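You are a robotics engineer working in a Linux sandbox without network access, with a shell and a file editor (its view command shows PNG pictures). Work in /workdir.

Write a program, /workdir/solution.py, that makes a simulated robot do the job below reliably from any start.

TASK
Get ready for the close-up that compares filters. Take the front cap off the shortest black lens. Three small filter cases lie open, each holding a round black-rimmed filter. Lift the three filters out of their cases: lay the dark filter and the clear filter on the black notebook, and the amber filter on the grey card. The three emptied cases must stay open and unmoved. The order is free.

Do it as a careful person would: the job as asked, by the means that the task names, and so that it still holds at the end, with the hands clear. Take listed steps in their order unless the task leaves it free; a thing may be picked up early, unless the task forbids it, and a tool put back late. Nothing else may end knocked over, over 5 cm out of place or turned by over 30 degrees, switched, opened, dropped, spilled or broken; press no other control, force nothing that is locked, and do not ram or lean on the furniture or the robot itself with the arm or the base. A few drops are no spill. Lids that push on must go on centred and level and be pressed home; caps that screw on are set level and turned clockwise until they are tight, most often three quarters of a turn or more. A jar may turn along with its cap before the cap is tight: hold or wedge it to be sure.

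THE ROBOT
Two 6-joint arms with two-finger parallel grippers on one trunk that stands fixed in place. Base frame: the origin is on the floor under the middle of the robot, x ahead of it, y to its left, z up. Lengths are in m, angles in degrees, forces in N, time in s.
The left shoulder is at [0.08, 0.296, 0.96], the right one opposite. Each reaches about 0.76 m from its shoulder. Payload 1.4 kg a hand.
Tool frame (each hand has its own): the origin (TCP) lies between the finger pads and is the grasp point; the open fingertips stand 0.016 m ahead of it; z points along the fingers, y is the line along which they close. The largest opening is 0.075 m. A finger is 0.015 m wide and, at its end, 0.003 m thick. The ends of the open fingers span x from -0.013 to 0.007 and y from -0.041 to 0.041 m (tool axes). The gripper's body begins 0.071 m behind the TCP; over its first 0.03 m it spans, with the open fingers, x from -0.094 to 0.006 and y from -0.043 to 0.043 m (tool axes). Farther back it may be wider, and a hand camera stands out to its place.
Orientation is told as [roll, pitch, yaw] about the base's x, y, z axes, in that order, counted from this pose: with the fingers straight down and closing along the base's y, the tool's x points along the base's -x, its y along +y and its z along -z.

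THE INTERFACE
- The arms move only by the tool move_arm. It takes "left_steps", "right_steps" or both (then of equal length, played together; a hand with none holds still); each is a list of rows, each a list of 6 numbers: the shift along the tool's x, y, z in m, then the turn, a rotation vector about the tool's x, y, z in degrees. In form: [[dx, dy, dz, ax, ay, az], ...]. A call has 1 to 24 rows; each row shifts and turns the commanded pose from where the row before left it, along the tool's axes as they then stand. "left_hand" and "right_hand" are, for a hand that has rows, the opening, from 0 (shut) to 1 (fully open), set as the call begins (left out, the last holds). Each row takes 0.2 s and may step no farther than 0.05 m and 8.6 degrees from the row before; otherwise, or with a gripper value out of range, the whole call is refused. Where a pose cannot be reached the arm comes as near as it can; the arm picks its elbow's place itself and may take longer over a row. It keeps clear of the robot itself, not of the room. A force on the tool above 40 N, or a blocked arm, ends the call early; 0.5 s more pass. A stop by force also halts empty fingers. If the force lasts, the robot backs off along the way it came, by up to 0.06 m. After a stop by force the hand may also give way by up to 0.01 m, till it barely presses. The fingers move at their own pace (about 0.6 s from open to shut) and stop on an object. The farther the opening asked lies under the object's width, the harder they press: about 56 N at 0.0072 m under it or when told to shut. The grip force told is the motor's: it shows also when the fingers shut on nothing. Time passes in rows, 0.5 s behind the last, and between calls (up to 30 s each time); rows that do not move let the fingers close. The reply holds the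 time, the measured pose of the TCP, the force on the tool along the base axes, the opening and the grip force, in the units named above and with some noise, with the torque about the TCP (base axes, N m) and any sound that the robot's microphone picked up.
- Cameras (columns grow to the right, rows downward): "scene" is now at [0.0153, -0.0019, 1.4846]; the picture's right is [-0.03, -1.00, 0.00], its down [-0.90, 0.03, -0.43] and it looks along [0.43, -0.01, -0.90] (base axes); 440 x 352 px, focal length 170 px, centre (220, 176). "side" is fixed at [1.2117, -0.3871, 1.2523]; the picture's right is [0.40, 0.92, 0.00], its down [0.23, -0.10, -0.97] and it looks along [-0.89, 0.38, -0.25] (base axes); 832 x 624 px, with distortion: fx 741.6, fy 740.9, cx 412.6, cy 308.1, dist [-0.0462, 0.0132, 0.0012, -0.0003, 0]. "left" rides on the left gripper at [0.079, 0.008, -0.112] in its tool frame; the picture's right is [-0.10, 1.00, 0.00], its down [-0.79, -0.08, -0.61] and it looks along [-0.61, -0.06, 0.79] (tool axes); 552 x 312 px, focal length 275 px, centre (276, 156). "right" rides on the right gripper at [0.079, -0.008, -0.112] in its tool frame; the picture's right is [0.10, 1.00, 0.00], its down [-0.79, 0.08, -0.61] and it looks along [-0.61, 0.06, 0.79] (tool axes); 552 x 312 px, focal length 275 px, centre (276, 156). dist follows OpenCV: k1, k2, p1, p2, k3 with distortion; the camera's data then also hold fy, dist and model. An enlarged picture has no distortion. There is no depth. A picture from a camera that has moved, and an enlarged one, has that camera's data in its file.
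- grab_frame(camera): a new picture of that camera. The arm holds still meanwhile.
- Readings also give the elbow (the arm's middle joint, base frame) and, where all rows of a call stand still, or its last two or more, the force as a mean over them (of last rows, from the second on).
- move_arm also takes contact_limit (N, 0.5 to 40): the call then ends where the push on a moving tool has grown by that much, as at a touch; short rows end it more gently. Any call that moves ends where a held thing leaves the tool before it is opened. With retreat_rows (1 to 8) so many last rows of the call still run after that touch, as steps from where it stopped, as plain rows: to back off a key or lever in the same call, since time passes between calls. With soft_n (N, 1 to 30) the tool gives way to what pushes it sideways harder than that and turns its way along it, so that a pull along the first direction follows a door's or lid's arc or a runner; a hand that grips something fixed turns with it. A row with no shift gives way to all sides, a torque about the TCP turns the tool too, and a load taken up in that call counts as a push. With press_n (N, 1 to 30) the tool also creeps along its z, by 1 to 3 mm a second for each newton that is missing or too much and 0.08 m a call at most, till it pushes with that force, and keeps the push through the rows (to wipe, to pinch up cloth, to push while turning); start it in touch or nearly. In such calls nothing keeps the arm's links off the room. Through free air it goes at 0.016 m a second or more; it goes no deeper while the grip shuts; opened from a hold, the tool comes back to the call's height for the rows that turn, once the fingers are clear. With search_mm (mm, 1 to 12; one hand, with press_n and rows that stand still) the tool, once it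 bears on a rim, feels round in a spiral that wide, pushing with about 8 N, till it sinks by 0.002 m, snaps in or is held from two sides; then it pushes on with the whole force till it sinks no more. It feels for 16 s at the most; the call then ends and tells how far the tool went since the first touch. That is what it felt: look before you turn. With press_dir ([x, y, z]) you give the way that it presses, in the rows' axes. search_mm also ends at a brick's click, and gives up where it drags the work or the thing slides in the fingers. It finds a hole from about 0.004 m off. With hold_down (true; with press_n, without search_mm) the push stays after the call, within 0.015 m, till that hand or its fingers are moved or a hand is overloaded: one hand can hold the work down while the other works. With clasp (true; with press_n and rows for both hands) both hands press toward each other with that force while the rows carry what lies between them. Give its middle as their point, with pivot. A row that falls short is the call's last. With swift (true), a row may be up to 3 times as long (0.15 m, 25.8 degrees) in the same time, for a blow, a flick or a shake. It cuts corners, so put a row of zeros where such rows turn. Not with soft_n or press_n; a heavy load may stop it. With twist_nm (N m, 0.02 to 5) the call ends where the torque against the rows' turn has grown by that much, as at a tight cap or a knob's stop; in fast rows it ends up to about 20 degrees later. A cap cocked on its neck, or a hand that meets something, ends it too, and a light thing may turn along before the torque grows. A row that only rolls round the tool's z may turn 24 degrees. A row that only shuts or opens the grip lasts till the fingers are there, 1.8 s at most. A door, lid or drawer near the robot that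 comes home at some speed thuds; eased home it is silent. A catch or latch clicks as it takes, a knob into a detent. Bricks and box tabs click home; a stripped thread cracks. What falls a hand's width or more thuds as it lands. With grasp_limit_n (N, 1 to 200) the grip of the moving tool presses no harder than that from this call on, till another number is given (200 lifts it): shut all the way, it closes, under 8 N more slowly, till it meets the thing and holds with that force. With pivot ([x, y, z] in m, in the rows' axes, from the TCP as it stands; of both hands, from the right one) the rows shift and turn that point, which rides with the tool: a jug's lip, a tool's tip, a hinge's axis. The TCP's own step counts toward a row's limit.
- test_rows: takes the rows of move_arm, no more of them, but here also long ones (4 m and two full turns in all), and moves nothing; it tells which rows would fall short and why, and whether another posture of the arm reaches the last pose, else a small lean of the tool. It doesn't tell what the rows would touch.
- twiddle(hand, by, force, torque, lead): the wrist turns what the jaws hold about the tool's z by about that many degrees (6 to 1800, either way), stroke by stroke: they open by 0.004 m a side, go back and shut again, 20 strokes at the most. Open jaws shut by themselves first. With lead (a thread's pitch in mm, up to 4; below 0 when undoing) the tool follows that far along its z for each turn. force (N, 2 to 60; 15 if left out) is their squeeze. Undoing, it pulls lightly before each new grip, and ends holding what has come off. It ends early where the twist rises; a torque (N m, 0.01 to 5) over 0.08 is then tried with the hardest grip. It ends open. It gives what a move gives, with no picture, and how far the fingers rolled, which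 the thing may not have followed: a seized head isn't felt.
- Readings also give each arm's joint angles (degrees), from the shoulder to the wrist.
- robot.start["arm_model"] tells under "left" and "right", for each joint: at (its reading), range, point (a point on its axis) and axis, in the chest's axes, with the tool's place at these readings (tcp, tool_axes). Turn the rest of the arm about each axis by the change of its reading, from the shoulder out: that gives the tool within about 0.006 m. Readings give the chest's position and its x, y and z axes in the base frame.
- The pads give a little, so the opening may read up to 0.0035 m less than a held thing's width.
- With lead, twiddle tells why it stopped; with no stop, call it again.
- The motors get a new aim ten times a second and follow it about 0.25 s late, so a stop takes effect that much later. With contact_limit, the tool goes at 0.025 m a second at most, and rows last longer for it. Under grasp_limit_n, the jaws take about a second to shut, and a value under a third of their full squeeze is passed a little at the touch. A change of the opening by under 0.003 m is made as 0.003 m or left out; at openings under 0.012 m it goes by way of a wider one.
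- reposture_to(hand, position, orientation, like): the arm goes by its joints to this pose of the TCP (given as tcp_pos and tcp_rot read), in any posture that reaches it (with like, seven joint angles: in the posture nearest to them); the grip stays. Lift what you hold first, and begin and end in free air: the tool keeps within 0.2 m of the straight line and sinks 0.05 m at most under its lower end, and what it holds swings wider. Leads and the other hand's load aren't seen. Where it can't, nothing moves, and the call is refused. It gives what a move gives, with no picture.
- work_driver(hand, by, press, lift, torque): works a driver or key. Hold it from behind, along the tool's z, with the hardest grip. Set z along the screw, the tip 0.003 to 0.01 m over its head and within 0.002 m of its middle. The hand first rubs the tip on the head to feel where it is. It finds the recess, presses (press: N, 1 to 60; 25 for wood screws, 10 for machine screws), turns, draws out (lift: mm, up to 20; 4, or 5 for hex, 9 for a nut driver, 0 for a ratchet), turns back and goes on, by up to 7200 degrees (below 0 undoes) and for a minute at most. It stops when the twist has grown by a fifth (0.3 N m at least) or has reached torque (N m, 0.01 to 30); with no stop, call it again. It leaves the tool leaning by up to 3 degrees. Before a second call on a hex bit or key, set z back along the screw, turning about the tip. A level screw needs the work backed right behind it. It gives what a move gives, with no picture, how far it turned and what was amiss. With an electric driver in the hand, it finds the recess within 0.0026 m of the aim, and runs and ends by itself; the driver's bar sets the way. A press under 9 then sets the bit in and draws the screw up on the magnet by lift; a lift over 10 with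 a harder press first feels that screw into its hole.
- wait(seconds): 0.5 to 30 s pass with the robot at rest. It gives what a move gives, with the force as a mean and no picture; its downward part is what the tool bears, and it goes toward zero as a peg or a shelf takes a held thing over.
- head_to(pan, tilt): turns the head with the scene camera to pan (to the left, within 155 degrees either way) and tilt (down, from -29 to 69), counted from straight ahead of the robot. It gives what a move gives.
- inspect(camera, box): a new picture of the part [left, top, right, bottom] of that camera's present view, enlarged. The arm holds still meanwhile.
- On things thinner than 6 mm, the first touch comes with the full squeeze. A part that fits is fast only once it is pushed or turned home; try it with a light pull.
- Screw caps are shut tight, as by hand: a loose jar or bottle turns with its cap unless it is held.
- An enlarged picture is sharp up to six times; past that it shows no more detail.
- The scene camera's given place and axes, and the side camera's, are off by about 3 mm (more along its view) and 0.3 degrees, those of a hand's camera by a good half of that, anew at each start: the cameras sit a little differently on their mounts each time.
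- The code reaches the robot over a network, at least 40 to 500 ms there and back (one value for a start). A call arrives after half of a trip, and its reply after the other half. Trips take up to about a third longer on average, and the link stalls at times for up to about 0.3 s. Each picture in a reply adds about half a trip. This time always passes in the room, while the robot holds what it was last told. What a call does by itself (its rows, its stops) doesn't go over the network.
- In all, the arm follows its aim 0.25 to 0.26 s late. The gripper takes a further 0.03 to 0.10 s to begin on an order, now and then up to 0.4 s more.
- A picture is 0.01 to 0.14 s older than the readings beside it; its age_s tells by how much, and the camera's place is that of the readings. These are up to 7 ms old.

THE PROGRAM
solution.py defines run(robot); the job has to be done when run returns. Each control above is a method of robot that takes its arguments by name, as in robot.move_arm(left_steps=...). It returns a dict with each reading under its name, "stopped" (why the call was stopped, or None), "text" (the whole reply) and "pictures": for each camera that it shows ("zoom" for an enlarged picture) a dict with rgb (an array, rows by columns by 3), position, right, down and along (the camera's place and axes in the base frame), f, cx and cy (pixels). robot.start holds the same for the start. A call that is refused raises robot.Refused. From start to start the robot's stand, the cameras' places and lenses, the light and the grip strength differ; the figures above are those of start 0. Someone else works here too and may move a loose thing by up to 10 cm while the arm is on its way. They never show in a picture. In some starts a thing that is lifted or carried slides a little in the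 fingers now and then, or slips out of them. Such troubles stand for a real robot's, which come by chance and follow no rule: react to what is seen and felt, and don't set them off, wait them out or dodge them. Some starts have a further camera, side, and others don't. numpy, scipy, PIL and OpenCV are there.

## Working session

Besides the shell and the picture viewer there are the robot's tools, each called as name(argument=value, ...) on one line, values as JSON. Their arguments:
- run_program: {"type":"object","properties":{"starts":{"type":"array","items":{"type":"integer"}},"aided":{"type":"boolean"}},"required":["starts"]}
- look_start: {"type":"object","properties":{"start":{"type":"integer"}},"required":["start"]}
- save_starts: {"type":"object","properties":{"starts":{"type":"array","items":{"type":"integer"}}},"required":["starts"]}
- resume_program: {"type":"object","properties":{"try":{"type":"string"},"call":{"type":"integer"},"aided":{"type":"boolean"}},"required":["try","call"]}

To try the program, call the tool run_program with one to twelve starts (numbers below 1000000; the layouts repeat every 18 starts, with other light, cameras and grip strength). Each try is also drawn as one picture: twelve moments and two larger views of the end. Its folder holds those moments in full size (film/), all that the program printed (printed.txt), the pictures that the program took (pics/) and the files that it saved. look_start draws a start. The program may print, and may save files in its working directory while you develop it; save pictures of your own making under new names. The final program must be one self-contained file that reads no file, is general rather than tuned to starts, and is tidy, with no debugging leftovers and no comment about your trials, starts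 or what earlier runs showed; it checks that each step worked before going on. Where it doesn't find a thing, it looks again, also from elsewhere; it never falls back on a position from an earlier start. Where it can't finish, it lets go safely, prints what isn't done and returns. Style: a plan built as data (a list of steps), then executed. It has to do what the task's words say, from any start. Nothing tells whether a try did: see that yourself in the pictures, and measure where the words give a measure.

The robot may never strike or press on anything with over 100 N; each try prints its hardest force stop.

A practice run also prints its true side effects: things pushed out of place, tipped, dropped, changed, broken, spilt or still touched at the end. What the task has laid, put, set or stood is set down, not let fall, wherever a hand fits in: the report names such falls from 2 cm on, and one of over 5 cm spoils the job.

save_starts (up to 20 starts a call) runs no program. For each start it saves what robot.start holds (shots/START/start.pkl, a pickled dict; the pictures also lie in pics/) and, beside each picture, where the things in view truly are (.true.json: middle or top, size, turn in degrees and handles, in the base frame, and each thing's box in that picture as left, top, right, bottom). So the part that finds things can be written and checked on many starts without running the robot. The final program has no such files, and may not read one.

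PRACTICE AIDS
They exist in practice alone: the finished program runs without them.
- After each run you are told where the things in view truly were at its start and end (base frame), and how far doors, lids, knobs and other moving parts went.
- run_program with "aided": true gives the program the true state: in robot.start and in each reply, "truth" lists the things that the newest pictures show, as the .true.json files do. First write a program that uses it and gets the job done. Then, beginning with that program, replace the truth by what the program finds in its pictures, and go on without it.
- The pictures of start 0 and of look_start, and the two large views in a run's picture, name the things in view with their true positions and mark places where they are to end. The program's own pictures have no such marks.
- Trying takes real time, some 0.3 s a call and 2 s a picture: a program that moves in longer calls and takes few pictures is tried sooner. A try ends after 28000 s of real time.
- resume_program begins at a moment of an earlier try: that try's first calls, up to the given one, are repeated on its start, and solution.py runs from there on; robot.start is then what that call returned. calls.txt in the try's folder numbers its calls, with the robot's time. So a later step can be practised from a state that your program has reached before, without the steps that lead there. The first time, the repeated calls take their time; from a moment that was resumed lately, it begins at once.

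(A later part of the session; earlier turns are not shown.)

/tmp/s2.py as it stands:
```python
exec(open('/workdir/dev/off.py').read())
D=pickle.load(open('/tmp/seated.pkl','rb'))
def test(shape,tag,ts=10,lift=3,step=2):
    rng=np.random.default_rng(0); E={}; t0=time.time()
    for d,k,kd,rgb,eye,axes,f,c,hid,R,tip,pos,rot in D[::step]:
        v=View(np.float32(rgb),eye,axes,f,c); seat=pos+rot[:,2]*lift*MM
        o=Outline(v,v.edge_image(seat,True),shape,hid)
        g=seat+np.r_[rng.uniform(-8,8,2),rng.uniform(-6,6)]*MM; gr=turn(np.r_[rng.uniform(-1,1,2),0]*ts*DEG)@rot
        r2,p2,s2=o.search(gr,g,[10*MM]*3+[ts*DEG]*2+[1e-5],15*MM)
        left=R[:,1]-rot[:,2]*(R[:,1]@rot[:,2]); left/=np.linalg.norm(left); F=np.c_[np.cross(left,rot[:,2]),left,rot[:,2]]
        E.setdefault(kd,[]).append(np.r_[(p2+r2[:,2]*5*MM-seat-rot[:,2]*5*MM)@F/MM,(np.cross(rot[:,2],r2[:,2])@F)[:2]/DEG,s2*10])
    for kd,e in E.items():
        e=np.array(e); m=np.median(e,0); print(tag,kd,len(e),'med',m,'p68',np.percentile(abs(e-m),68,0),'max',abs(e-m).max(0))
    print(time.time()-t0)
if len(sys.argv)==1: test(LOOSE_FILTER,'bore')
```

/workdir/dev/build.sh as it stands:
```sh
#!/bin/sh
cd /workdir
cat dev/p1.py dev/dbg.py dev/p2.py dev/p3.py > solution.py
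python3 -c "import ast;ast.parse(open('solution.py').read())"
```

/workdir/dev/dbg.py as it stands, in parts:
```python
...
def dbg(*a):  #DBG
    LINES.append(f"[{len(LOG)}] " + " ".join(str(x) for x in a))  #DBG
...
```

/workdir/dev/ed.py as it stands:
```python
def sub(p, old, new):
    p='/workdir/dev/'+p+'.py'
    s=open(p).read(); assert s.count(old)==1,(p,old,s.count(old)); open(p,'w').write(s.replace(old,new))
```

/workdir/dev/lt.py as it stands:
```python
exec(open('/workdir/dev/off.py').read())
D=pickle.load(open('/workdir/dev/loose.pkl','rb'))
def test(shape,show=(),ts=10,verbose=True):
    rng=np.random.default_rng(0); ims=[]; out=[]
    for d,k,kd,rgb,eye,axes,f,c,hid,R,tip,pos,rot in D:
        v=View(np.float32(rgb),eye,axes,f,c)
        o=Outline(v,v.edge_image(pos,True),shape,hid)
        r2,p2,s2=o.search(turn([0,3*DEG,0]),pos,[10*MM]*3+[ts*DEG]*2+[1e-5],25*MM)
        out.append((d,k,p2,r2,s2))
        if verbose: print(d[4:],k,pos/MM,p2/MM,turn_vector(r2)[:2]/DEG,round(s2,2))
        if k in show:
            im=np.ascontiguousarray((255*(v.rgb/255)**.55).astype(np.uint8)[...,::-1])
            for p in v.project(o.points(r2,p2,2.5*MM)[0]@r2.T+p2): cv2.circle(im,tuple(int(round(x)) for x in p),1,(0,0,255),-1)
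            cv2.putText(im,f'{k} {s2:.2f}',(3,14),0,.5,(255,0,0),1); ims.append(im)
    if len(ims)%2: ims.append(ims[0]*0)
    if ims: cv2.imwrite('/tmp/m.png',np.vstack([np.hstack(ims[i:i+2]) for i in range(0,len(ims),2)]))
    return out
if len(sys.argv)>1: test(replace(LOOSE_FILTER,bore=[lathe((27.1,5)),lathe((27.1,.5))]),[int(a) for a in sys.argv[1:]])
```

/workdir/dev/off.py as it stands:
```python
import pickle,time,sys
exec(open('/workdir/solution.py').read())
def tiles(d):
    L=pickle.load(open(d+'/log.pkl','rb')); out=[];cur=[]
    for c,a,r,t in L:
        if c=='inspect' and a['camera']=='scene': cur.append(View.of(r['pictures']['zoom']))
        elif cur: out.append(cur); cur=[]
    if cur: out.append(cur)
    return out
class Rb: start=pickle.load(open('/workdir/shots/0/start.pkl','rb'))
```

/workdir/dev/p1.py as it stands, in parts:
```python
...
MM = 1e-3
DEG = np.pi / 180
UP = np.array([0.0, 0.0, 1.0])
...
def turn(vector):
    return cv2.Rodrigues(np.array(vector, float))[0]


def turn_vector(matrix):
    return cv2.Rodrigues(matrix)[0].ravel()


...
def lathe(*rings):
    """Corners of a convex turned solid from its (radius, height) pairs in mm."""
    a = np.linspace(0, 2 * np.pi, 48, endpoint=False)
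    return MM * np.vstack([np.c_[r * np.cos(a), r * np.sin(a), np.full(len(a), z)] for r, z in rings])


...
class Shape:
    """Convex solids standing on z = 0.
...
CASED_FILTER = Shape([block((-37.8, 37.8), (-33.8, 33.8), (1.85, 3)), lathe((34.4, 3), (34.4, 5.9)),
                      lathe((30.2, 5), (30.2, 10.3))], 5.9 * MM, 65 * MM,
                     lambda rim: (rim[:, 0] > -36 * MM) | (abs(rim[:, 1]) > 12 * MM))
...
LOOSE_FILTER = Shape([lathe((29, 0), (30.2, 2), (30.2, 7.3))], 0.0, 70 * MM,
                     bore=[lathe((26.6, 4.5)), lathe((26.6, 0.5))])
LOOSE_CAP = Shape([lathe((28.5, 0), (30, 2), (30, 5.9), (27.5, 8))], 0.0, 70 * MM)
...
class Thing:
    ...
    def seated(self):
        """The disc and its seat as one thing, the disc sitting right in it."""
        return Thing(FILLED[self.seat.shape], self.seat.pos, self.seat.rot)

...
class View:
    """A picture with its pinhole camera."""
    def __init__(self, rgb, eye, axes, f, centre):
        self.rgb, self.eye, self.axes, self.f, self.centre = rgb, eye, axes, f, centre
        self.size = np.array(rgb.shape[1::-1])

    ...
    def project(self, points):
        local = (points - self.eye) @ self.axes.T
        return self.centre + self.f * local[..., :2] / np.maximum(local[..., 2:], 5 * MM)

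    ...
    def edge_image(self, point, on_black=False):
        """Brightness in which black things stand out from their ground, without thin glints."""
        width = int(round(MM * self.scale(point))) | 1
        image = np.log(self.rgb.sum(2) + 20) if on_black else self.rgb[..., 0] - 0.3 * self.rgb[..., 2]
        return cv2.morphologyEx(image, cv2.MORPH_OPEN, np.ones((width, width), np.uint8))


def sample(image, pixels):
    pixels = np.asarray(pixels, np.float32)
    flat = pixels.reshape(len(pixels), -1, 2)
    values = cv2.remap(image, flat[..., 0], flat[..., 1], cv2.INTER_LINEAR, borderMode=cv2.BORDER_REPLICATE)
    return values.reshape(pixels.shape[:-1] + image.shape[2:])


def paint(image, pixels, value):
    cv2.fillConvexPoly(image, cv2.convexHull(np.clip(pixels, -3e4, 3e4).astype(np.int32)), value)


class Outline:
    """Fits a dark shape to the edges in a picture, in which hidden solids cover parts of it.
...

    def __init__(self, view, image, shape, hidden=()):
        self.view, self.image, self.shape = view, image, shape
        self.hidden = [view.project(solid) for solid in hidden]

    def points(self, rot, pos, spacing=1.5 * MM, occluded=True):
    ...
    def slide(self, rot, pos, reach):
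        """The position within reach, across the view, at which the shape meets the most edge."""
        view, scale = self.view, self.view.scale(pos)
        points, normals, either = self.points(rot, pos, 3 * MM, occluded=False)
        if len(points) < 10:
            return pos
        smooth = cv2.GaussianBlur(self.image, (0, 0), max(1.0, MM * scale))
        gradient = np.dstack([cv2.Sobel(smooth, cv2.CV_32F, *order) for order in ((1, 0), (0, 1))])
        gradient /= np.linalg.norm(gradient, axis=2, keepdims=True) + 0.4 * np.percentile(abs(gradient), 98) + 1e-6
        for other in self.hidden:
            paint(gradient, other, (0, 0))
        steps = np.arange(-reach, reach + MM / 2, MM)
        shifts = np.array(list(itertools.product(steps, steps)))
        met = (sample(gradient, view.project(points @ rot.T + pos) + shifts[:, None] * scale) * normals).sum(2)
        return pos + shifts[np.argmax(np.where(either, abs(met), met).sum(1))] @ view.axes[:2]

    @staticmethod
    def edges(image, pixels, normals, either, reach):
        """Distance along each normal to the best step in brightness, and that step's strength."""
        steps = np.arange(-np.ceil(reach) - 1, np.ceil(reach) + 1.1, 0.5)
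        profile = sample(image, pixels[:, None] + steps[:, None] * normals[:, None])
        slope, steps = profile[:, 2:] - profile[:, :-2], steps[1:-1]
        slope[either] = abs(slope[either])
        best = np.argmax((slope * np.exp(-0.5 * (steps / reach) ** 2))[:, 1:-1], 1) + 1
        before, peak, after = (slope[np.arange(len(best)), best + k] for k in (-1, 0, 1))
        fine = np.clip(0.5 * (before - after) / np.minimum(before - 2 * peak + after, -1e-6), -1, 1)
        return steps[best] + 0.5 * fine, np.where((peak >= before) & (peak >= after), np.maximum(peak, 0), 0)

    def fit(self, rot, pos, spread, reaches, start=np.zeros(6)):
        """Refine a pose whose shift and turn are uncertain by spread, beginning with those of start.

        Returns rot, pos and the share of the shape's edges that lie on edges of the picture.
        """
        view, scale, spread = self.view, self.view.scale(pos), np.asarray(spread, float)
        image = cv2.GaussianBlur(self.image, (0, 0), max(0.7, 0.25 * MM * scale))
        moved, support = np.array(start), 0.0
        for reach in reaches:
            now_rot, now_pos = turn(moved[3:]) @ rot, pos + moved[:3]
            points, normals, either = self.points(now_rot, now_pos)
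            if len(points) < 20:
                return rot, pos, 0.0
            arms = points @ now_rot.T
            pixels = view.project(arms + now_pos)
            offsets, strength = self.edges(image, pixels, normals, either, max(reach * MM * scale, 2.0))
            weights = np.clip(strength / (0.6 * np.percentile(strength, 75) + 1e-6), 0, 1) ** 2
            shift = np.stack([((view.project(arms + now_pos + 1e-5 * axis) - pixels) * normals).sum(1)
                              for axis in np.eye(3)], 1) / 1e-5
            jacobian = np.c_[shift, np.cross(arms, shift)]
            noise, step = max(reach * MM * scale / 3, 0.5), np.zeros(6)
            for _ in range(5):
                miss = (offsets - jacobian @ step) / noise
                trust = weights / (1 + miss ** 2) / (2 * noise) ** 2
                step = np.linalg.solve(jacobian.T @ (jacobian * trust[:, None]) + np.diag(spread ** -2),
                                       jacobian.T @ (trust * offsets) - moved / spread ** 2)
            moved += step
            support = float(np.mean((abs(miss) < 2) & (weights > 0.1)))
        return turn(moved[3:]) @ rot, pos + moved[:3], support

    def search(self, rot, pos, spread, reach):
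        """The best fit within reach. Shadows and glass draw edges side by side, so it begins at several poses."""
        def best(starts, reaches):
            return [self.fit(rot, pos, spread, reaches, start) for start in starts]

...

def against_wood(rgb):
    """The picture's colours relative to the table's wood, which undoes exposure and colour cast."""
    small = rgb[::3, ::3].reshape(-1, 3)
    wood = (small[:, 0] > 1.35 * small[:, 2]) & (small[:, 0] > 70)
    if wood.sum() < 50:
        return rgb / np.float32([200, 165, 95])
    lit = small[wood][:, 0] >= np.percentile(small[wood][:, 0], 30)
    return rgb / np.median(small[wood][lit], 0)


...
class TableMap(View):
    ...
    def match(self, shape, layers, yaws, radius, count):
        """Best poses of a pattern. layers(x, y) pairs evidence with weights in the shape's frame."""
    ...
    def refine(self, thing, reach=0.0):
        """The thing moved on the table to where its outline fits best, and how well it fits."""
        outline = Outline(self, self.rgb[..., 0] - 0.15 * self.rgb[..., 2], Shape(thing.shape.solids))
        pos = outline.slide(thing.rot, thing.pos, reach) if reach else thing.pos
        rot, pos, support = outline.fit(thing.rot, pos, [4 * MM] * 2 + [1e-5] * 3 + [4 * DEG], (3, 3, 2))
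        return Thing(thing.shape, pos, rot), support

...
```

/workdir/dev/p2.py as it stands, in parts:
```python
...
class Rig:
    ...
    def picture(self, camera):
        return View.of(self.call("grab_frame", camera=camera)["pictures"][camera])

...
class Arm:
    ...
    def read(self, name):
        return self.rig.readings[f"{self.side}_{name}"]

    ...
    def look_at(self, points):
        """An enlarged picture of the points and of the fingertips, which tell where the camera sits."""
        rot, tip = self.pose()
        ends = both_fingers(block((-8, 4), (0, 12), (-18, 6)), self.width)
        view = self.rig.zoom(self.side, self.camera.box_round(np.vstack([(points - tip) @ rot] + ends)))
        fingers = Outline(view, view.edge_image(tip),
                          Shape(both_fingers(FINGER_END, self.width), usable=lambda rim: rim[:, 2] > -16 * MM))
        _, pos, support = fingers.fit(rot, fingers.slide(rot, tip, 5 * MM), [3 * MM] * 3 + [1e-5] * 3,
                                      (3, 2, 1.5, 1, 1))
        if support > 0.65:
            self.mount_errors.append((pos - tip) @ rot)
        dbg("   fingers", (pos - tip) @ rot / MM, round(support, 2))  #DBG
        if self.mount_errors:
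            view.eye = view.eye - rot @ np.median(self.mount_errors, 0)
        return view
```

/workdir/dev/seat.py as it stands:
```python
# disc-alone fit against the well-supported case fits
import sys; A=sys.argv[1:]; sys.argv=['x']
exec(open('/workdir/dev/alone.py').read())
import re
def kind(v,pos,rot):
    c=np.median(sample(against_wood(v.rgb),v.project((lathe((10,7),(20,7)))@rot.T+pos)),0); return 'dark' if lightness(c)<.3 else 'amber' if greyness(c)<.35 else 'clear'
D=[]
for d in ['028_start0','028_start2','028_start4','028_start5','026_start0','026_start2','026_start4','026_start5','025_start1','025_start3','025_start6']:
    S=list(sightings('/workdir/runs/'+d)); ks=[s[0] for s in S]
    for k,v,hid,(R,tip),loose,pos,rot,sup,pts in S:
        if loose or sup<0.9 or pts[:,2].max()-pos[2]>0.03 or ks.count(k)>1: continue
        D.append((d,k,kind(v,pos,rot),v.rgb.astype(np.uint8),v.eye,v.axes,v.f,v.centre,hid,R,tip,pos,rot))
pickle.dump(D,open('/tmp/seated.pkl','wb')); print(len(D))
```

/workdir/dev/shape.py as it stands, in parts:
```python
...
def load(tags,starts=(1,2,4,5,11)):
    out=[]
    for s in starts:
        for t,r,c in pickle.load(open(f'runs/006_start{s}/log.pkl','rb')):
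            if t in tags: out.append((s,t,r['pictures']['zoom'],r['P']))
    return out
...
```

```bash
cd /workdir/dev; python - <<'E'
from ed import sub
sub('p1','''        self.view, self.image, self.shape = view, image, shape
        self.hidden = [view.project(solid) for solid in hidden]
''','''        self.view, self.shape = view, shape
        self.hidden = [view.project(solid) for solid in hidden]
        scale = view.scale(near)
        self.image = cv2.GaussianBlur(image, (0, 0), max(0.7, 0.25 * MM * scale))
        self.fine, self.coarse = (slopes(image, max(blur * MM * scale, 1.0)) for blur in (0.4, 1.0))
        self.faint = np.percentile(np.linalg.norm(self.fine, axis=2), 70) + 1e-6
        self.coarse /= np.linalg.norm(self.coarse, axis=2, keepdims=True) + 0.4 * np.percentile(abs(self.coarse), 98)
        for other in self.hidden:
            paint(self.coarse, other, (0, 0))
''')
sub('p1',"def __init__(self, view, image, shape, hidden=()):","def __init__(self, view, image, shape, near, hidden=()):")
sub('p1','''        smooth = cv2.GaussianBlur(self.image, (0, 0), max(1.0, MM * scale))
        gradient = np.dstack([cv2.Sobel(smooth, cv2.CV_32F, *order) for order in ((1, 0), (0, 1))])
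        gradient /= np.linalg.norm(gradient, axis=2, keepdims=True) + 0.4 * np.percentile(abs(gradient), 98) + 1e-6
        for other in self.hidden:
            paint(gradient, other, (0, 0))
''','')
sub('p1',"met = (sample(gradient, ","met = (sample(self.coarse, ")
sub('p1','''    @staticmethod
    def edges(image, pixels, normals, either, reach):''','''    def support(self, rot, pos):
        """The share of the shape's edges that lie along edges of the picture."""
        points, normals, either = self.points(rot, pos)
        slope = sample(self.fine, self.view.project(points @ rot.T + pos))
        strength = np.linalg.norm(slope, axis=1) + 1e-9
        along = (slope * normals).sum(1) / strength
        return float(np.mean(along ** 8 * (either | (along > 0)) * strength / (strength + self.faint)))

    def edges(self, pixels, normals, either, reach):''')
sub('p1',"profile = sample(image, pixels","profile = sample(self.image, pixels")
sub('p1','''        image = cv2.GaussianBlur(self.image, (0, 0), max(0.7, 0.25 * MM * scale))
        moved, support = np.array(start), 0.0
''','''        moved = np.array(start)
''')
sub('p1',"self.edges(image, pixels","self.edges(pixels")
sub('p1','''            support = float(np.mean((abs(miss) < 2) & (weights > 0.1)))
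        return turn(moved[3:]) @ rot, pos + moved[:3], support
''','''        rot, pos = turn(moved[3:]) @ rot, pos + moved[:3]
        return rot, pos, self.support(rot, pos)
''')
sub('p1','''
        Returns rot, pos and the share of the shape's edges that lie on edges of the picture.
''','''
        Returns rot, pos and their support.
''')
s=open('p1.py').read(); a=s.index('        def best(starts, reaches):'); b=s.index('def against_wood')
s=s[:a]+'''        ray = (pos - self.view.eye) / np.linalg.norm(pos - self.view.eye)
        tilts = [np.zeros(3)]
        if spread[3] > 5 * DEG:
            tilts += [turn(UP * way * DEG)[0] * spread[3] * (1 + way % 60 / 30) for way in range(0, 360, 30)]
        starts = [np.r_[self.slide(turn(tilt) @ rot, pos + ray * depth, reach) - pos, tilt]
                  for tilt in tilts for depth in (0, -10 * MM, 10 * MM)]
        best = max((self.fit(rot, pos, spread, (4, 3, 2, 1.5, 1, 1), start) for start in starts), key=lambda fit: fit[2])
        nudges = np.vstack([2 * MM * self.view.axes[:2], 6 * MM * ray])
        starts = [np.r_[best[1] - pos + nudge, turn_vector(best[0] @ rot.T)] for nudge in (*nudges, *-nudges)]
        return max([best] + [self.fit(rot, pos, spread, (2.5, 2, 1.5, 1, 1), start) for start in starts],
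                   key=lambda fit: fit[2])


'''+s[b:]
open('p1.py','w').write(s)
sub('p1','''def paint(image''','''def slopes(image, blur):
    smooth = cv2.GaussianBlur(image, (0, 0), blur)
    return np.dstack([cv2.Sobel(smooth, cv2.CV_32F, *order) for order in ((1, 0), (0, 1))])


def paint(image''')
sub('p1',"Shape(thing.shape.solids))","Shape(thing.shape.solids), thing.pos)")
sub('p2',"rim[:, 2] > -16 * MM))","rim[:, 2] > -16 * MM), tip)")
sub('p1',"bore=[lathe((26.6, 4.5)), lathe((26.6, 0.5))])","bore=[lathe((26.7, 4.5))])")
E
./build.sh; cd ..; sed -i 's/shape,hid)/shape,pos,hid)/' dev/lt.py /tmp/s2.py; cat > /tmp/s4.py <<'E'
import sys; sys.argv=['a']
exec(open('/workdir/dev/lt.py').read())
for bore in ([(26.7,4.5)],[(26.7,4.5),(26.7,.5)]):
    t0=time.time()
    out=test(replace(LOOSE_FILTER,bore=[lathe(b) for b in bore]),verbose=False)
    print(bore,(time.time()-t0)/len(out))
    for g in ('start0','start4','start5'):
        print('  ',' '.join(f'{p[2]*1e3-900:.0f}/{turn_vector(r)[1]/DEG:.0f}/{s*100:.0f}' for d,k,p,r,s in out if g in d))
E
python /tmp/s4.py & cat > /tmp/s3.py <<'E'
import sys; sys.argv=['a','b']
src=open('/tmp/s2.py').read().replace("v.edge_image(seat,True)","v.edge_image(seat,LOGI)").replace("[1e-5],15","[6*DEG],15")
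exec(src)
LOGI=False
test(CASED_FILTER,'case lin',ts=3,lift=0,step=1)
test(Shape(CASED_FILTER.solids,usable=CASED_FILTER.usable,bore=[lathe((26.7,7.5))]),'case+bore lin',ts=3,lift=0,step=1)
LOGI=True
test(Shape(CASED_FILTER.solids,usable=CASED_FILTER.usable,bore=[lathe((26.7,7.5))]),'case+bore log',ts=3,lift=0,step=1)
E
python /tmp/s3.py; wait
```

```text
case lin amber 59 med [-0.0 -0.0  0.0 -0.0  0.0  8.8] p68 [0.0 0.0 0.1 0.0 0.1 0.3] max [0.2 0.0 0.2 0.1 0.2 0.9]
case lin dark 52 med [ 0.0  0.0 -0.0 -0.0  0.0  9.1] p68 [0.1 0.0 0.1 0.0 0.1 0.2] max [1.1 0.7 0.9 1.0 0.2 0.5]
case lin clear 20 med [ 0.0  0.0  0.0 -0.0 -0.0  8.9] p68 [0.1 0.0 0.1 0.1 0.1 0.3] max [3.7 1.8 2.6 2.4 0.6 0.9]
22.019145727157593
case+bore lin amber 59 med [-0.1  0.0  0.1 -0.0  0.0  7.8] p68 [0.2 0.1 0.2 0.1 0.2 0.3] max [1.0 0.5 0.8 0.9 0.7 0.9]
case+bore lin dark 52 med [ 0.0 -0.0 -0.1  0.0 -0.1  7.6] p68 [0.1 0.0 0.1 0.1 0.1 0.4] max [1.1 0.6 0.9 1.0 0.7 0.9]
case+bore lin clear 20 med [ 0.0 -0.1 -0.1  0.1 -0.2  8.2] p68 [0.1 0.0 0.2 0.1 0.2 0.5] max [3.9 1.9 2.3 2.4 0.5 1.9]
27.360146284103394
case+bore log amber 59 med [-0.2  0.1  0.1 -0.3  0.0  7.9] p68 [1.0 0.4 0.8 0.7 0.6 0.3] max [4.8 2.3 3.6 2.4 1.5 1.2]
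case+bore log dark 52 med [ 0.3 -0.0 -0.4  0.0 -0.2  8.0] p68 [0.4 0.1 0.6 0.2 0.4 0.6] max [4.2 1.8 3.2 2.1 1.1 1.5]
case+bore log clear 20 med [-0.2 -0.2  0.2  0.3 -0.1  8.7] p68 [0.5 0.2 0.6 0.3 0.3 0.4] max [4.7 1.5 4.4 0.8 2.4 2.0]
24.260878562927246
[(26.7, 4.5)] 1.0123540366568216
   9/-2/80 7/-2/73 7/-2/79 7/-2/78 3/-3/88 4/-3/84 4/-3/83 4/-2/79 3/-4/87 4/-4/81 5/-4/80
   9/1/74 14/1/75 8/1/75 9/3/82 9/2/84 10/2/83 9/3/82 8/1/75 9/3/82 14/2/80 12/3/78 12/3/83 12/2/79
   0/4/65 9/4/73 8/5/74 7/5/73 6/4/66 8/5/74 1/4/64 -2/12/48 6/4/71 1/4/66 8/5/75 -1/4/64 8/5/75 1/4/64 -1/3/63 -1/4/63 8/5/74
[(26.7, 4.5), (26.7, 0.5)] 1.136440032865943
   9/-2/72 7/-2/68 7/-2/69 7/-2/65 3/-3/83 4/-3/77 5/-3/76 5/-3/71 3/-4/79 4/-4/73 5/-4/72
   9/1/71 14/1/70 9/1/69 9/2/78 10/2/79 10/2/79 9/2/77 9/0/69 9/2/78 15/2/75 10/1/73 12/2/76 12/3/74
   2/5/60 9/4/61 8/5/62 7/5/61 6/4/58 8/5/63 2/5/56 1/13/43 6/4/61 2/5/57 9/5/66 -5/8/51 8/5/64 1/4/55 -12/5/47 6/-1/49 8/5/64
```

```bash
cd /workdir; sed 's/sup<0.9 or/sup>=0.9 or sup<.5 or/; s#/tmp/seated.pkl#/tmp/hard.pkl#' dev/seat.py > /tmp/seat2.py; python /tmp/seat2.py; cat > /tmp/s6.py <<'E'
exec(open('/workdir/dev/off.py').read())
D=pickle.load(open('/tmp/hard.pkl','rb'))
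CB=Shape(CASED_FILTER.solids,usable=CASED_FILTER.usable,bore=[lathe((26.7,7.5))])
out=[]
for d,k,kd,rgb,eye,axes,f,c,hid,R,tip,pos,rot in D[::2]:
    v=View(np.float32(rgb),eye,axes,f,c); res=[]
    for shape in (CASED_FILTER,CB):
        o=Outline(v,v.edge_image(pos),shape,pos,hid)
        res.append(o.search(rot,pos,[10*MM]*3+[2*DEG]*2+[6*DEG],6*MM))
    out.append((d,k,res))
    a,b=res
    if max(np.linalg.norm(a[1]-pos),np.linalg.norm(b[1]-pos))>1.5*MM: print(d[2:],k,kd,(a[1]-pos)/MM,round(a[2],2),(b[1]-pos)/MM,round(b[2],2))
print(len(out),np.percentile([r[0][2] for _,_,r in out],[0,10,50])*100,np.percentile([r[1][2] for _,_,r in out],[0,10,50])*100)
E
python /tmp/s6.py
```

```text
127
8_start2 205 clear [-1.4  0.6  0.6] 0.85 [-1.8  1.0  1.0] 0.77
8_start2 218 clear [ 2.5 -6.1 -2.3] 0.8 [-0.2  0.1  0.2] 0.67
8_start2 285 amber [ 6.1  8.2 -0.6] 0.14 [2.1 7.4 2.4] 0.17
8_start2 306 amber [-5.9 -3.9  2.3] 0.76 [-0.4 -0.5  0.3] 0.61
8_start2 313 dark [-6.6 -2.5  1.8] 0.75 [-0.8 -1.2  0.5] 0.54
8_start4 128 clear [ 0.9 -3.0 -1.4] 0.83 [-0.8  1.0  0.7] 0.75
8_start4 132 clear [ 0.0 -0.1 -0.1] 0.69 [-0.7  1.9  0.9] 0.74
8_start5 141 clear [-2.1  5.3  2.9] 0.77 [0.3 0.1 0.2] 0.7
8_start5 146 clear [0.0 0.0 0.0] 0.66 [-0.9  2.2  1.1] 0.64
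8_start5 150 clear [-0.0  0.1  0.0] 0.65 [-1.1  2.4  1.2] 0.63
8_start5 161 clear [ 0.0 -0.0 -0.0] 0.8 [-3.3  4.5  3.1] 0.61
8_start5 166 clear [ 0.1 -0.0 -0.0] 0.67 [-2.4  2.5  2.1] 0.63
8_start5 170 clear [ 0.0 -0.1 -0.0] 0.66 [-2.5  2.6  2.0] 0.64
8_start5 180 clear [-0.0  0.1  0.1] 0.71 [-4.0  3.0  3.3] 0.67
8_start5 185 clear [-0.0 -0.0  0.0] 0.7 [-4.1  3.3  3.2] 0.64
8_start5 193 clear [-1.0  2.0  1.0] 0.7 [-0.8  1.8  1.2] 0.64
8_start5 204 clear [ 3.6 -4.4 -2.9] 0.78 [-2.3  2.3  1.9] 0.65
8_start5 209 clear [-1.9  0.9  1.0] 0.66 [-2.2  2.3  1.8] 0.66
8_start5 213 clear [-0.0  0.0  0.0] 0.66 [-2.3  2.3  1.8] 0.64
8_start5 222 clear [ 2.0 -0.8 -1.2] 0.75 [-1.7  1.5  1.4] 0.69
8_start5 237 clear [-0.1  0.1  0.0] 0.78 [-0.8  3.0  0.9] 0.6
8_start5 241 clear [ 3.3 -3.5 -2.4] 0.66 [ 2.0 -1.3 -1.2] 0.63
8_start5 245 clear [ 0.1 -0.3 -0.2] 0.79 [-1.3  3.9  1.3] 0.65
8_start5 255 clear [-0.1  0.1  0.1] 0.66 [-3.0  3.4  2.2] 0.59
8_start5 262 clear [ 0.1 -0.1 -0.1] 0.81 [-0.9  3.1  1.0] 0.68
8_start5 266 clear [-1.6  1.5  1.1] 0.73 [-1.7  1.7  1.2] 0.65
8_start5 273 clear [-0.2  0.1  0.1] 0.69 [-2.2  2.6  1.5] 0.57
8_start5 284 clear [ 0.1 -0.1 -0.1] 0.7 [-2.2  2.3  1.9] 0.65
8_start5 288 clear [ 0.1 -0.1 -0.1] 0.69 [-2.2  2.4  1.8] 0.64
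8_start5 300 clear [ 0.1 -0.1 -0.1] 0.81 [-1.0  2.9  1.1] 0.63
8_start5 305 clear [ 0.1 -0.1 -0.1] 0.79 [-1.3  3.3  1.2] 0.65
8_start5 309 clear [ 0.1 -0.0 -0.0] 0.82 [-1.4  3.4  1.2] 0.65
8_start5 330 clear [ 0.1 -0.1 -0.1] 0.8 [-1.1  3.0  1.1] 0.68
8_start5 353 clear [ 2.4 -1.0 -1.2] 0.74 [0.0 0.0 0.0] 0.65
5_start1 62 clear [ 1.7 -1.8 -1.9] 0.83 [ 1.8 -1.8 -2.0] 0.75
5_start1 72 clear [ 0.0 -0.0 -0.1] 0.76 [ 1.6 -1.8 -1.3] 0.71
5_start6 71 clear [ 1.9 -2.4 -1.9] 0.82 [-0.1  0.0  0.1] 0.73
64 [13.6 66.3 78.6] [16.7 61.6 66.9]
```

```bash
cd /workdir; cat > /tmp/s7.py <<'E'
exec(open('/workdir/dev/off.py').read())
D=pickle.load(open('/tmp/hard.pkl','rb'))
ims=[]
for d,k,kd,rgb,eye,axes,f,c,hid,R,tip,pos,rot in D:
    if (d[2:],k) not in (('8_start5',150),('8_start5',245)): continue
    v=View(np.float32(rgb),eye,axes,f,c)
    o=Outline(v,v.edge_image(pos),Shape(CASED_FILTER.solids,usable=CASED_FILTER.usable,bore=[lathe((26.7,7.5))]),pos,hid)
    im=cv2.resize(np.ascontiguousarray((255*(v.rgb/255)**.7).astype(np.uint8)[...,::-1]),None,fx=2,fy=2,interpolation=cv2.INTER_CUBIC)
    for p in v.project(o.points(rot,pos,3*MM)[0]@rot.T+pos): cv2.circle(im,tuple(int(round(2*x+.5)) for x in p),1,(0,0,255),-1)
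    ims.append(im)
cv2.imwrite('/tmp/m.png',np.vstack(ims))
E
python /tmp/s7.py
```

```text
(no output)
```

View /tmp/m.png

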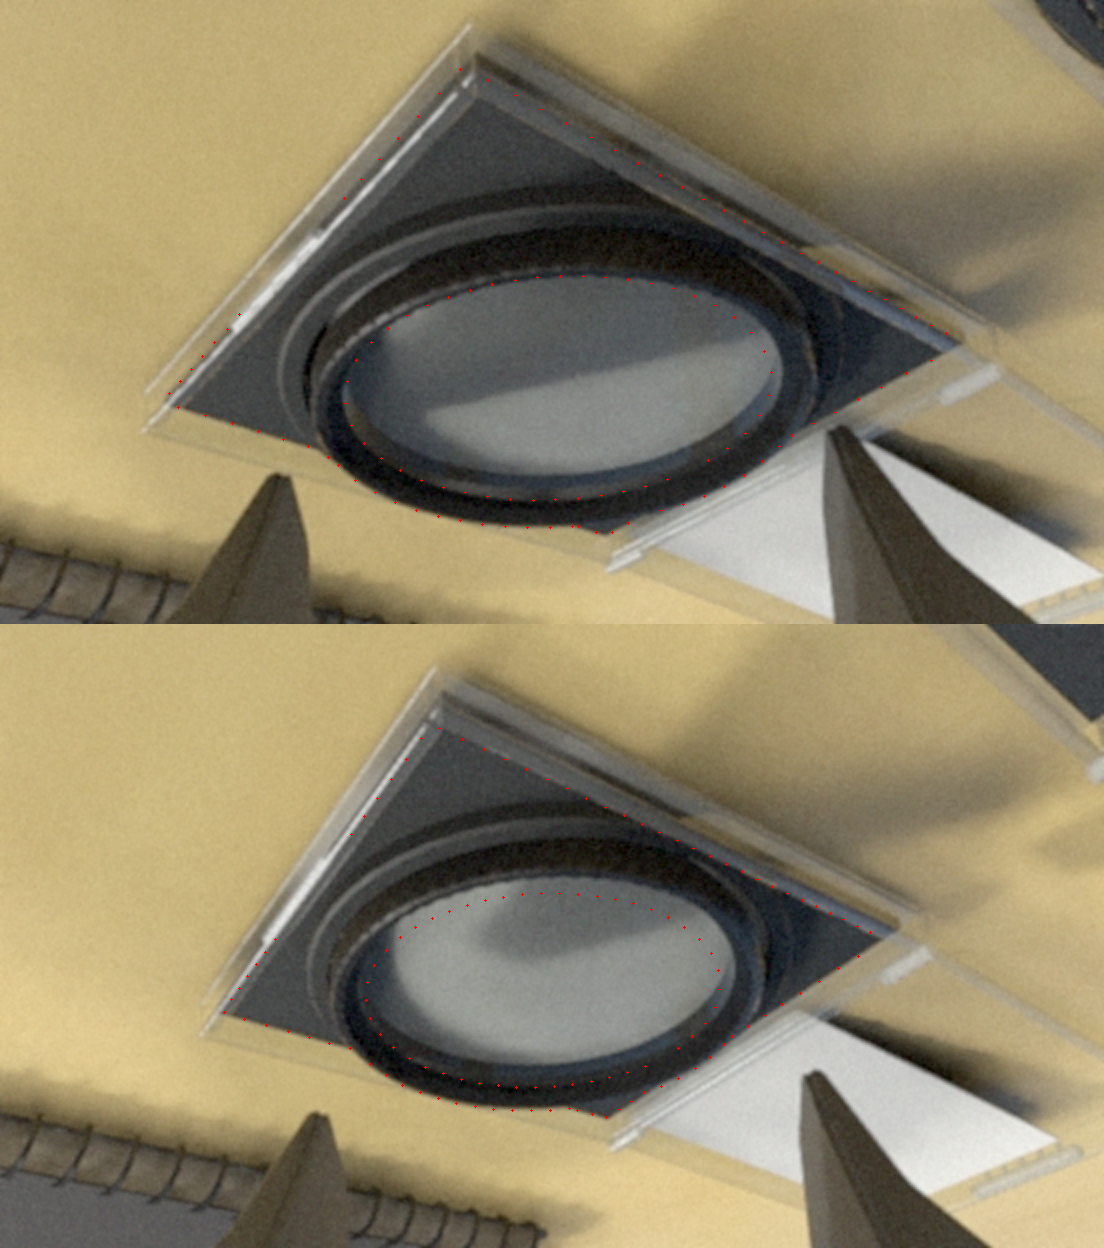

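```bash
cd /workdir; cat > /tmp/s8.py <<'E'
exec(open('/workdir/dev/off.py').read())
H=pickle.load(open('/tmp/hard.pkl','rb'))[::3]; G=pickle.load(open('/tmp/seated.pkl','rb'))[::3]
b1=[lathe((26.7,7.5))]; b2=b1+[lathe((26.7,3.4))]
tiny=[lathe((1,0),(1,1))]
def variant(name,eye,pos,rot):
    e=(eye-pos)@rot
    def far(rim):
        onx=abs(rim[:,0])>37.5*MM; ony=abs(rim[:,1])>33.5*MM
        near=(onx&(rim[:,0]*e[0]>0))|(ony&(rim[:,1]*e[1]>0))
        return ~near&CASED_FILTER.usable(rim)
    return {'plain':CASED_FILTER,'b1':Shape(CASED_FILTER.solids,usable=CASED_FILTER.usable,bore=b1),'b2':Shape(CASED_FILTER.solids,usable=CASED_FILTER.usable,bore=b2),
      'far1':Shape(CASED_FILTER.solids,usable=far,bore=b1),'far2':Shape(CASED_FILTER.solids,usable=far,bore=b2)}[name]
def window_miss(v,hid,rot,pos):
    o=Outline(v,v.edge_image(pos,True),Shape(tiny,usable=lambda rim:np.hypot(rim[:,0],rim[:,1])>.01,bore=b1),pos,hid)
    pts,n,ei=o.points(rot,pos); e=(v.eye-pos)@rot; near=pts[:,:2]@e[:2]>0
    off,st=o.edges(v.project(pts@rot.T+pos)[near],n[near],ei[near],2*MM*v.scale(pos))
    return np.percentile(abs(off),70)/v.scale(pos)/MM if near.sum()>5 else np.nan
for spec in sys.argv[1:]:
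  name,img=spec.split(':')
  for tag,D in (('good',G),('hard',H)):
    rng=np.random.default_rng(0); E=[]
    for d,k,kd,rgb,eye,axes,f,c,hid,R,tip,pos,rot in D:
        if k==285: continue
        v=View(np.float32(rgb),eye,axes,f,c)
        g=pos+np.r_[rng.uniform(-4,4,3)]*MM; gr=turn(rng.uniform(-1.5,1.5,3)*DEG)@rot
        im=v.edge_image(pos,img=='log') if img!='sqrt' else np.sqrt(np.maximum(v.edge_image(pos),0)+5)
        o=Outline(v,im,variant(name,eye,pos,rot),pos,hid)
        r2,p2,s2=o.search(gr,g,[10*MM]*3+[2*DEG]*2+[6*DEG],6*MM)
        left=R[:,1]-rot[:,2]*(R[:,1]@rot[:,2]); left/=np.linalg.norm(left); F=np.c_[np.cross(left,rot[:,2]),left,rot[:,2]]
        E.append(np.r_[(p2+r2[:,2]*8*MM-pos-rot[:,2]*8*MM)@F/MM,(np.cross(rot[:,2],r2[:,2])@F)[:2]/DEG,s2*10,window_miss(v,hid,r2,p2)])
    E=np.array(E); m=np.nanmedian(E,0)
    print(spec,tag,'med',m,'p85',np.nanpercentile(abs(E-m),85,0)[:5],'max',np.nanmax(abs(E-m),0)[:5],'win>0.8:',(E[:,6]>.8).sum(),'of',len(E))
E
python /tmp/s8.py plain:lin b1:lin b2:lin far1:lin b1:sqrt > /tmp/a.txt & python /tmp/s8.py far2:lin far1:log far2:log far1:sqrt far2:sqrt > /tmp/b.txt; wait; cat /tmp/a.txt /tmp/b.txt
```

```text
plain:lin good med [-0.0 -0.0  0.0  0.0  0.0  9.0  0.6] p85 [0.1 0.0 0.1 0.0 0.1] max [0.2 0.0 0.1 0.1 0.1] win>0.8: 6 of 44
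plain:lin hard med [ 0.1 -0.0 -0.0 -0.0 -0.0  7.9  0.9] p85 [2.7 0.9 1.3 0.8 0.3] max [7.6 3.3 3.5 2.3 1.1] win>0.8: 27 of 43
b1:lin good med [ 0.0 -0.0 -0.0  0.0 -0.0  7.7  0.4] p85 [0.4 0.1 0.4 0.2 0.3] max [2.0 0.7 1.8 1.0 1.5] win>0.8: 4 of 44
b1:lin hard med [-0.1  0.0  0.1 -0.1 -0.0  6.7  0.7] p85 [3.0 1.1 1.5 1.2 0.8] max [5.6 2.6 2.2 2.2 1.5] win>0.8: 18 of 43
b2:lin good med [-0.0 -0.0  0.0  0.0 -0.1  7.7  0.5] p85 [0.4 0.1 0.4 0.2 0.3] max [1.9 1.2 1.6 1.8 0.7] win>0.8: 4 of 44
b2:lin hard med [-0.2  0.0  0.2 -0.1  0.1  6.6  0.5] p85 [2.9 1.0 1.3 1.2 0.6] max [8.6 1.7 4.1 2.2 1.4] win>0.8: 14 of 43
far1:lin good med [-1.0 -0.1  0.7  0.2  0.2  7.5  0.2] p85 [1.8 0.6 1.3 0.8 0.4] max [2.2 0.8 2.1 1.1 1.4] win>0.8: 4 of 44
far1:lin hard med [-1.2  0.1  0.6 -0.1  0.2  6.9  0.4] p85 [3.4 1.0 1.8 0.9 0.4] max [ 7.8  7.7 12.8  1.4  1.8] win>0.8: 3 of 43
b1:sqrt good med [ 0.1 -0.0 -0.1 -0.0 -0.1  8.1  0.4] p85 [0.5 0.1 0.5 0.3 0.4] max [2.5 1.6 1.6 2.2 0.8] win>0.8: 2 of 44
b1:sqrt hard med [ 0.1  0.0 -0.1 -0.1 -0.1  7.0  0.7] p85 [3.3 1.6 1.5 1.4 1.0] max [4.2 2.6 2.2 2.1 1.5] win>0.8: 16 of 43
far2:lin good med [-1.0 -0.1  0.8  0.2  0.1  7.5  0.2] p85 [1.8 0.6 1.4 0.8 0.3] max [2.3 0.9 2.0 1.1 0.8] win>0.8: 5 of 44
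far2:lin hard med [-1.2  0.1  0.7 -0.2  0.2  6.9  0.4] p85 [2.5 1.0 1.8 0.9 0.4] max [ 6.2  8.1 12.1  1.4  1.5] win>0.8: 4 of 43
far1:log good med [-1.0 -0.1  0.7  0.1  0.3  8.1  0.2] p85 [1.7 0.6 1.3 0.8 0.6] max [8.0 1.7 8.2 2.9 1.5] win>0.8: 4 of 44
far1:log hard med [-1.9  0.1  1.1 -0.2  0.4  8.1  0.3] p85 [3.7 1.0 2.1 1.1 0.7] max [ 9.5  8.2 11.9  1.5  2.3] win>0.8: 3 of 43
far2:log good med [-1.1 -0.1  0.8  0.1  0.2  8.0  0.2] p85 [1.7 0.6 1.3 0.8 0.5] max [9.1 1.0 7.8 1.8 1.7] win>0.8: 5 of 44
far2:log hard med [-1.6  0.1  1.3 -0.3  0.3  8.0  0.3] p85 [5.6 1.0 2.4 0.9 0.6] max [ 9.1 10.4 17.5  2.0  2.5] win>0.8: 3 of 43
far1:sqrt good med [-1.2 -0.1  0.9  0.2  0.2  8.0  0.2] p85 [1.5 0.6 1.2 0.8 0.4] max [2.2 0.9 2.1 1.4 1.5] win>0.8: 2 of 44
far1:sqrt hard med [-1.5  0.2  0.8 -0.1  0.4  7.4  0.4] p85 [2.6 1.1 1.8 0.9 0.5] max [ 8.3  7.7 12.2  1.6  1.3] win>0.8: 1 of 43
far2:sqrt good med [-1.2 -0.1  1.0  0.2  0.2  7.9  0.2] p85 [1.5 0.6 1.2 0.7 0.4] max [2.3 0.9 2.2 1.3 0.8] win>0.8: 2 of 44
far2:sqrt hard med [-1.3  0.2  0.8 -0.2  0.2  7.4  0.4] p85 [2.4 1.1 2.0 0.9 0.4] max [ 6.2  9.8 13.1  1.6  1.4] win>0.8: 2 of 43
```

```bash
cd /workdir; cat > /tmp/s9.py <<'E'
exec(open('/workdir/dev/off.py').read())
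D=pickle.load(open(sys.argv[1],'rb'))[::3]
b1=[lathe((26.7,7.5))]
C=Shape(CASED_FILTER.solids,usable=lambda rim:rim[:,2]>2.5*MM,bore=b1)
rng=np.random.default_rng(0); E={}
for d,k,kd,rgb,eye,axes,f,c,hid,R,tip,pos,rot in D:
    v=View(np.float32(rgb),eye,axes,f,c)
    g=pos+np.r_[rng.uniform(-4,4,3)]*MM; gr=turn(rng.uniform(-1.5,1.5,3)*DEG)@rot
    im=np.sqrt(np.maximum(v.edge_image(pos),0)+5)
    r1,p1,s1=Outline(v,im,C,pos,hid).search(gr,g,[10*MM]*3+[2*DEG]*2+[6*DEG],6*MM)
    left=R[:,1]-rot[:,2]*(R[:,1]@rot[:,2]); left/=np.linalg.norm(left); F=np.c_[np.cross(left,rot[:,2]),left,rot[:,2]]
    if np.linalg.norm(p1-pos)>6*MM: print(d,k,kd,(p1-pos)@F/MM,round(s1,2))
    for tag,im2 in (('log',v.edge_image(pos,True)),('sqrt',im)):
        r2,p2,s2=Outline(v,im2,LOOSE_FILTER,pos,hid).search(gr,g+3*MM*UP,[10*MM]*3+[4*DEG]*2+[1e-5],6*MM)
        E.setdefault((tag,kd),[]).append(np.r_[(p2+r2[:,2]*5*MM-p1-r1[:,2]*8*MM)@F/MM,(np.cross(r1[:,2],r2[:,2])@F)[:2]/DEG,(s2-s1)*100])
for kd,e in sorted(E.items()):
    e=np.array(e); m=np.median(e,0); print(kd,len(e),'med',m,'p85',np.percentile(abs(e-m),85,0),'max',abs(e-m).max(0),'wins',(e[:,5]>0).sum())
E
python /tmp/s9.py /tmp/hard.pkl > /tmp/a.txt & python /tmp/s9.py /tmp/seated.pkl > /tmp/b.txt; wait; cat /tmp/a.txt /tmp/b.txt
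```

```text
028_start2 281 amber [ -3.6   8.3 -11.6] 0.15
028_start5 245 clear [-7.3  1.3  3.3] 0.74
028_start5 259 clear [-7.4  1.0  4.0] 0.77
028_start5 279 clear [-6.5  0.9  3.5] 0.74
028_start5 303 clear [-7.4  0.8  3.5] 0.73
028_start5 309 clear [-8.3  0.8  3.5] 0.72
('log', 'amber') 6 med [ -1.1  -0.2   1.2  -0.2   0.6 -10.2] p85 [ 3.8  0.8  3.5  2.4  2.0 11.4] max [ 5.1  1.0  8.8  2.7  2.1 14.5] wins 1
('log', 'clear') 33 med [-0.6 -0.0  0.5 -0.2  0.4 -4.4] p85 [1.5 0.2 0.8 0.6 0.6 5.0] max [ 3.9  0.7  3.9  1.4  2.1 12.7] wins 2
('log', 'dark') 4 med [-3.8  0.3  3.3  0.3  1.9 -7.8] p85 [1.7 0.6 0.7 0.8 1.7 5.9] max [2.0 0.8 0.7 1.1 2.0 6.9] wins 0
('sqrt', 'amber') 6 med [ -1.8  -0.0   1.3  -0.2   0.5 -16.9] p85 [ 4.2  1.3  3.2  1.5  3.6 10.3] max [ 6.8  1.8  3.6  4.2  4.6 18.0] wins 1
('sqrt', 'clear') 33 med [ -0.5   0.0   0.5  -0.3   0.3 -14.2] p85 [1.6 0.2 1.0 0.7 0.5 3.6] max [3.0 0.5 2.1 1.2 1.2 7.5] wins 0
('sqrt', 'dark') 4 med [ -3.0  -0.1   2.8   0.2   1.9 -13.8] p85 [2.4 0.6 2.3 0.5 1.6 5.3] max [3.3 0.7 3.0 0.5 1.9 6.2] wins 0
('log', 'amber') 19 med [ -0.2   0.0   0.2  -0.0   0.4 -12.7] p85 [5.1 0.8 5.0 1.7 2.8 7.6] max [ 6.7  1.2 10.8  2.4  3.5 10.9] wins 0
('log', 'clear') 7 med [ -0.2   0.1   0.2   0.2   0.0 -13.7] p85 [0.9 0.2 1.4 1.5 1.1 4.2] max [3.8 0.3 3.4 1.9 1.7 5.9] wins 0
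('log', 'dark') 18 med [ -2.4  -0.3   2.4   0.3   2.0 -12.9] p85 [3.7 0.5 4.1 1.4 2.9 3.4] max [ 5.3  1.0  5.7  1.7  5.4 14.5] wins 1
('sqrt', 'amber') 19 med [ -0.3  -0.1   0.4  -0.1   0.4 -18.7] p85 [2.9 0.9 3.1 1.1 2.1 4.8] max [ 3.7  1.1  4.1  3.8  3.9 11.0] wins 0
('sqrt', 'clear') 7 med [ -2.8   0.0   1.5   0.3   1.3 -18.8] p85 [3.3 0.9 2.8 1.7 3.2 3.6] max [ 8.4  2.4 12.8  2.5  3.4  7.4] wins 0
('sqrt', 'dark') 18 med [ -2.3  -0.3   1.9   0.4   1.0 -16.1] p85 [3.1 0.8 3.0 0.8 2.0 4.2] max [10.3  1.2  7.8  2.5  3.5  8.0] wins 0
```

```bash
cd /workdir; cat > dev/downs.py <<'E'
import sys,re
for d in sys.argv[1:]:
    cur=[]
    for l in list(open(f'/workdir/runs/{d}/dbg.txt'))+['']:
        m=re.match(r'\[(\d+)\]\s+down (\S+) w (\S+) (\S+)',l)
        if m: cur.append(m)
        elif cur:
            if float(cur[0][4])>2: print(d[4:],cur[0][1],'LAY',' '.join(m[2] for m in cur))
            elif 'all' in __import__('os').environ: print(d[4:],cur[0][1],' '.join(m[2] for m in cur))
            cur=[]
E
python dev/downs.py 028_start0 028_start2 028_start4 028_start5; all=1 python dev/downs.py 028_start0 028_start2 028_start4 | grep -v LAY | cut -d' ' -f3- | tr '\n' '|'
```

```text
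start0 66 LAY 46.4 11.0 9.6 7.2 3.9 1.5 1.2 0.2 -2.4 -2.6 -2.6
start0 106 LAY 11.3 7.7 7.6 4.5 3.0 -0.3 -0.5 -0.6
start0 145 LAY 7.8 3.3 1.1 0.7 0.1
start2 96 LAY 42.6 16.8 10.3 9.8 6.3 5.8 5.5 4.8
start2 225 LAY 0.8 0.3 0.1
start2 259 LAY 8.6 3.1 0.9 0.8 0.3
start2 320 LAY 17.5 13.3 11.0 8.3 4.4 2.9 -1.4 -2.3 -2.7 -2.8
start4 65 LAY 57.9 18.8 9.1 5.9 3.1 0.7 0.0 -0.3
start4 103 LAY 11.7 9.3 7.0 2.8 0.7 -0.7 -0.9 -2.2 -2.3 -2.6
start4 219 LAY 11.0 8.8 6.6 2.4 -0.2 -2.0 -2.6 -2.9
start4 396 LAY 9.2 4.4 1.0 1.0 0.5
start5 79 LAY 58.5 20.8 9.8 7.7 4.6 2.9 -0.3 -4.1 -4.5 -5.7 -6.1 -6.5
start5 122 LAY 10.6 7.1 5.9 3.5 -0.8 -0.7 -1.6
8.3 5.2 2.5 -0.8 -1.3 -1.4|3.4 0.4 0.0 -0.5|3.7 2.4 1.5 1.1 0.8|8.6 6.1 2.4 -0.1 -0.6 -0.7|7.8 5.6 1.6 -0.2 -0.3 -0.6|6.6 5.4 1.6 0.7 0.4|5.6 4.1 0.6|7.2 3.5 -0.1|8.7 5.3 1.6|8.1 4.3 0.4 -2.0 -2.1 -2.2|8.8 3.8 2.5 -1.6 -1.7 -1.4|9.9 6.7 3.3 1.8 -1.3 -1.4 -1.4|11.4 9.3 7.8 2.1 1.7 1.2|6.3 3.1 0.4 0.2 -0.2|5.9 2.3 0.4 0.1 0.1|6.1 0.6 0.0 0.1|6.3 2.7 -0.1 -1.7 -1.7 -1.9|2.0 0.9 0.5 0.1|8.3 5.1 4.4 1.8 0.8 0.3 0.3|5.3 1.9 1.4 1.0|11.3 11.2 11.2 11.2|12.0 11.8 11.7 11.5|10.6 10.4 10.4 10.4|8.3 8.3 8.0 8.0|12.5 12.5 12.7 12.3|13.5 13.1 13.2 13.0|13.3 13.3 12.7 12.7|13.6 13.3 13.2 13.2|6.5 4.1 1.4|
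```

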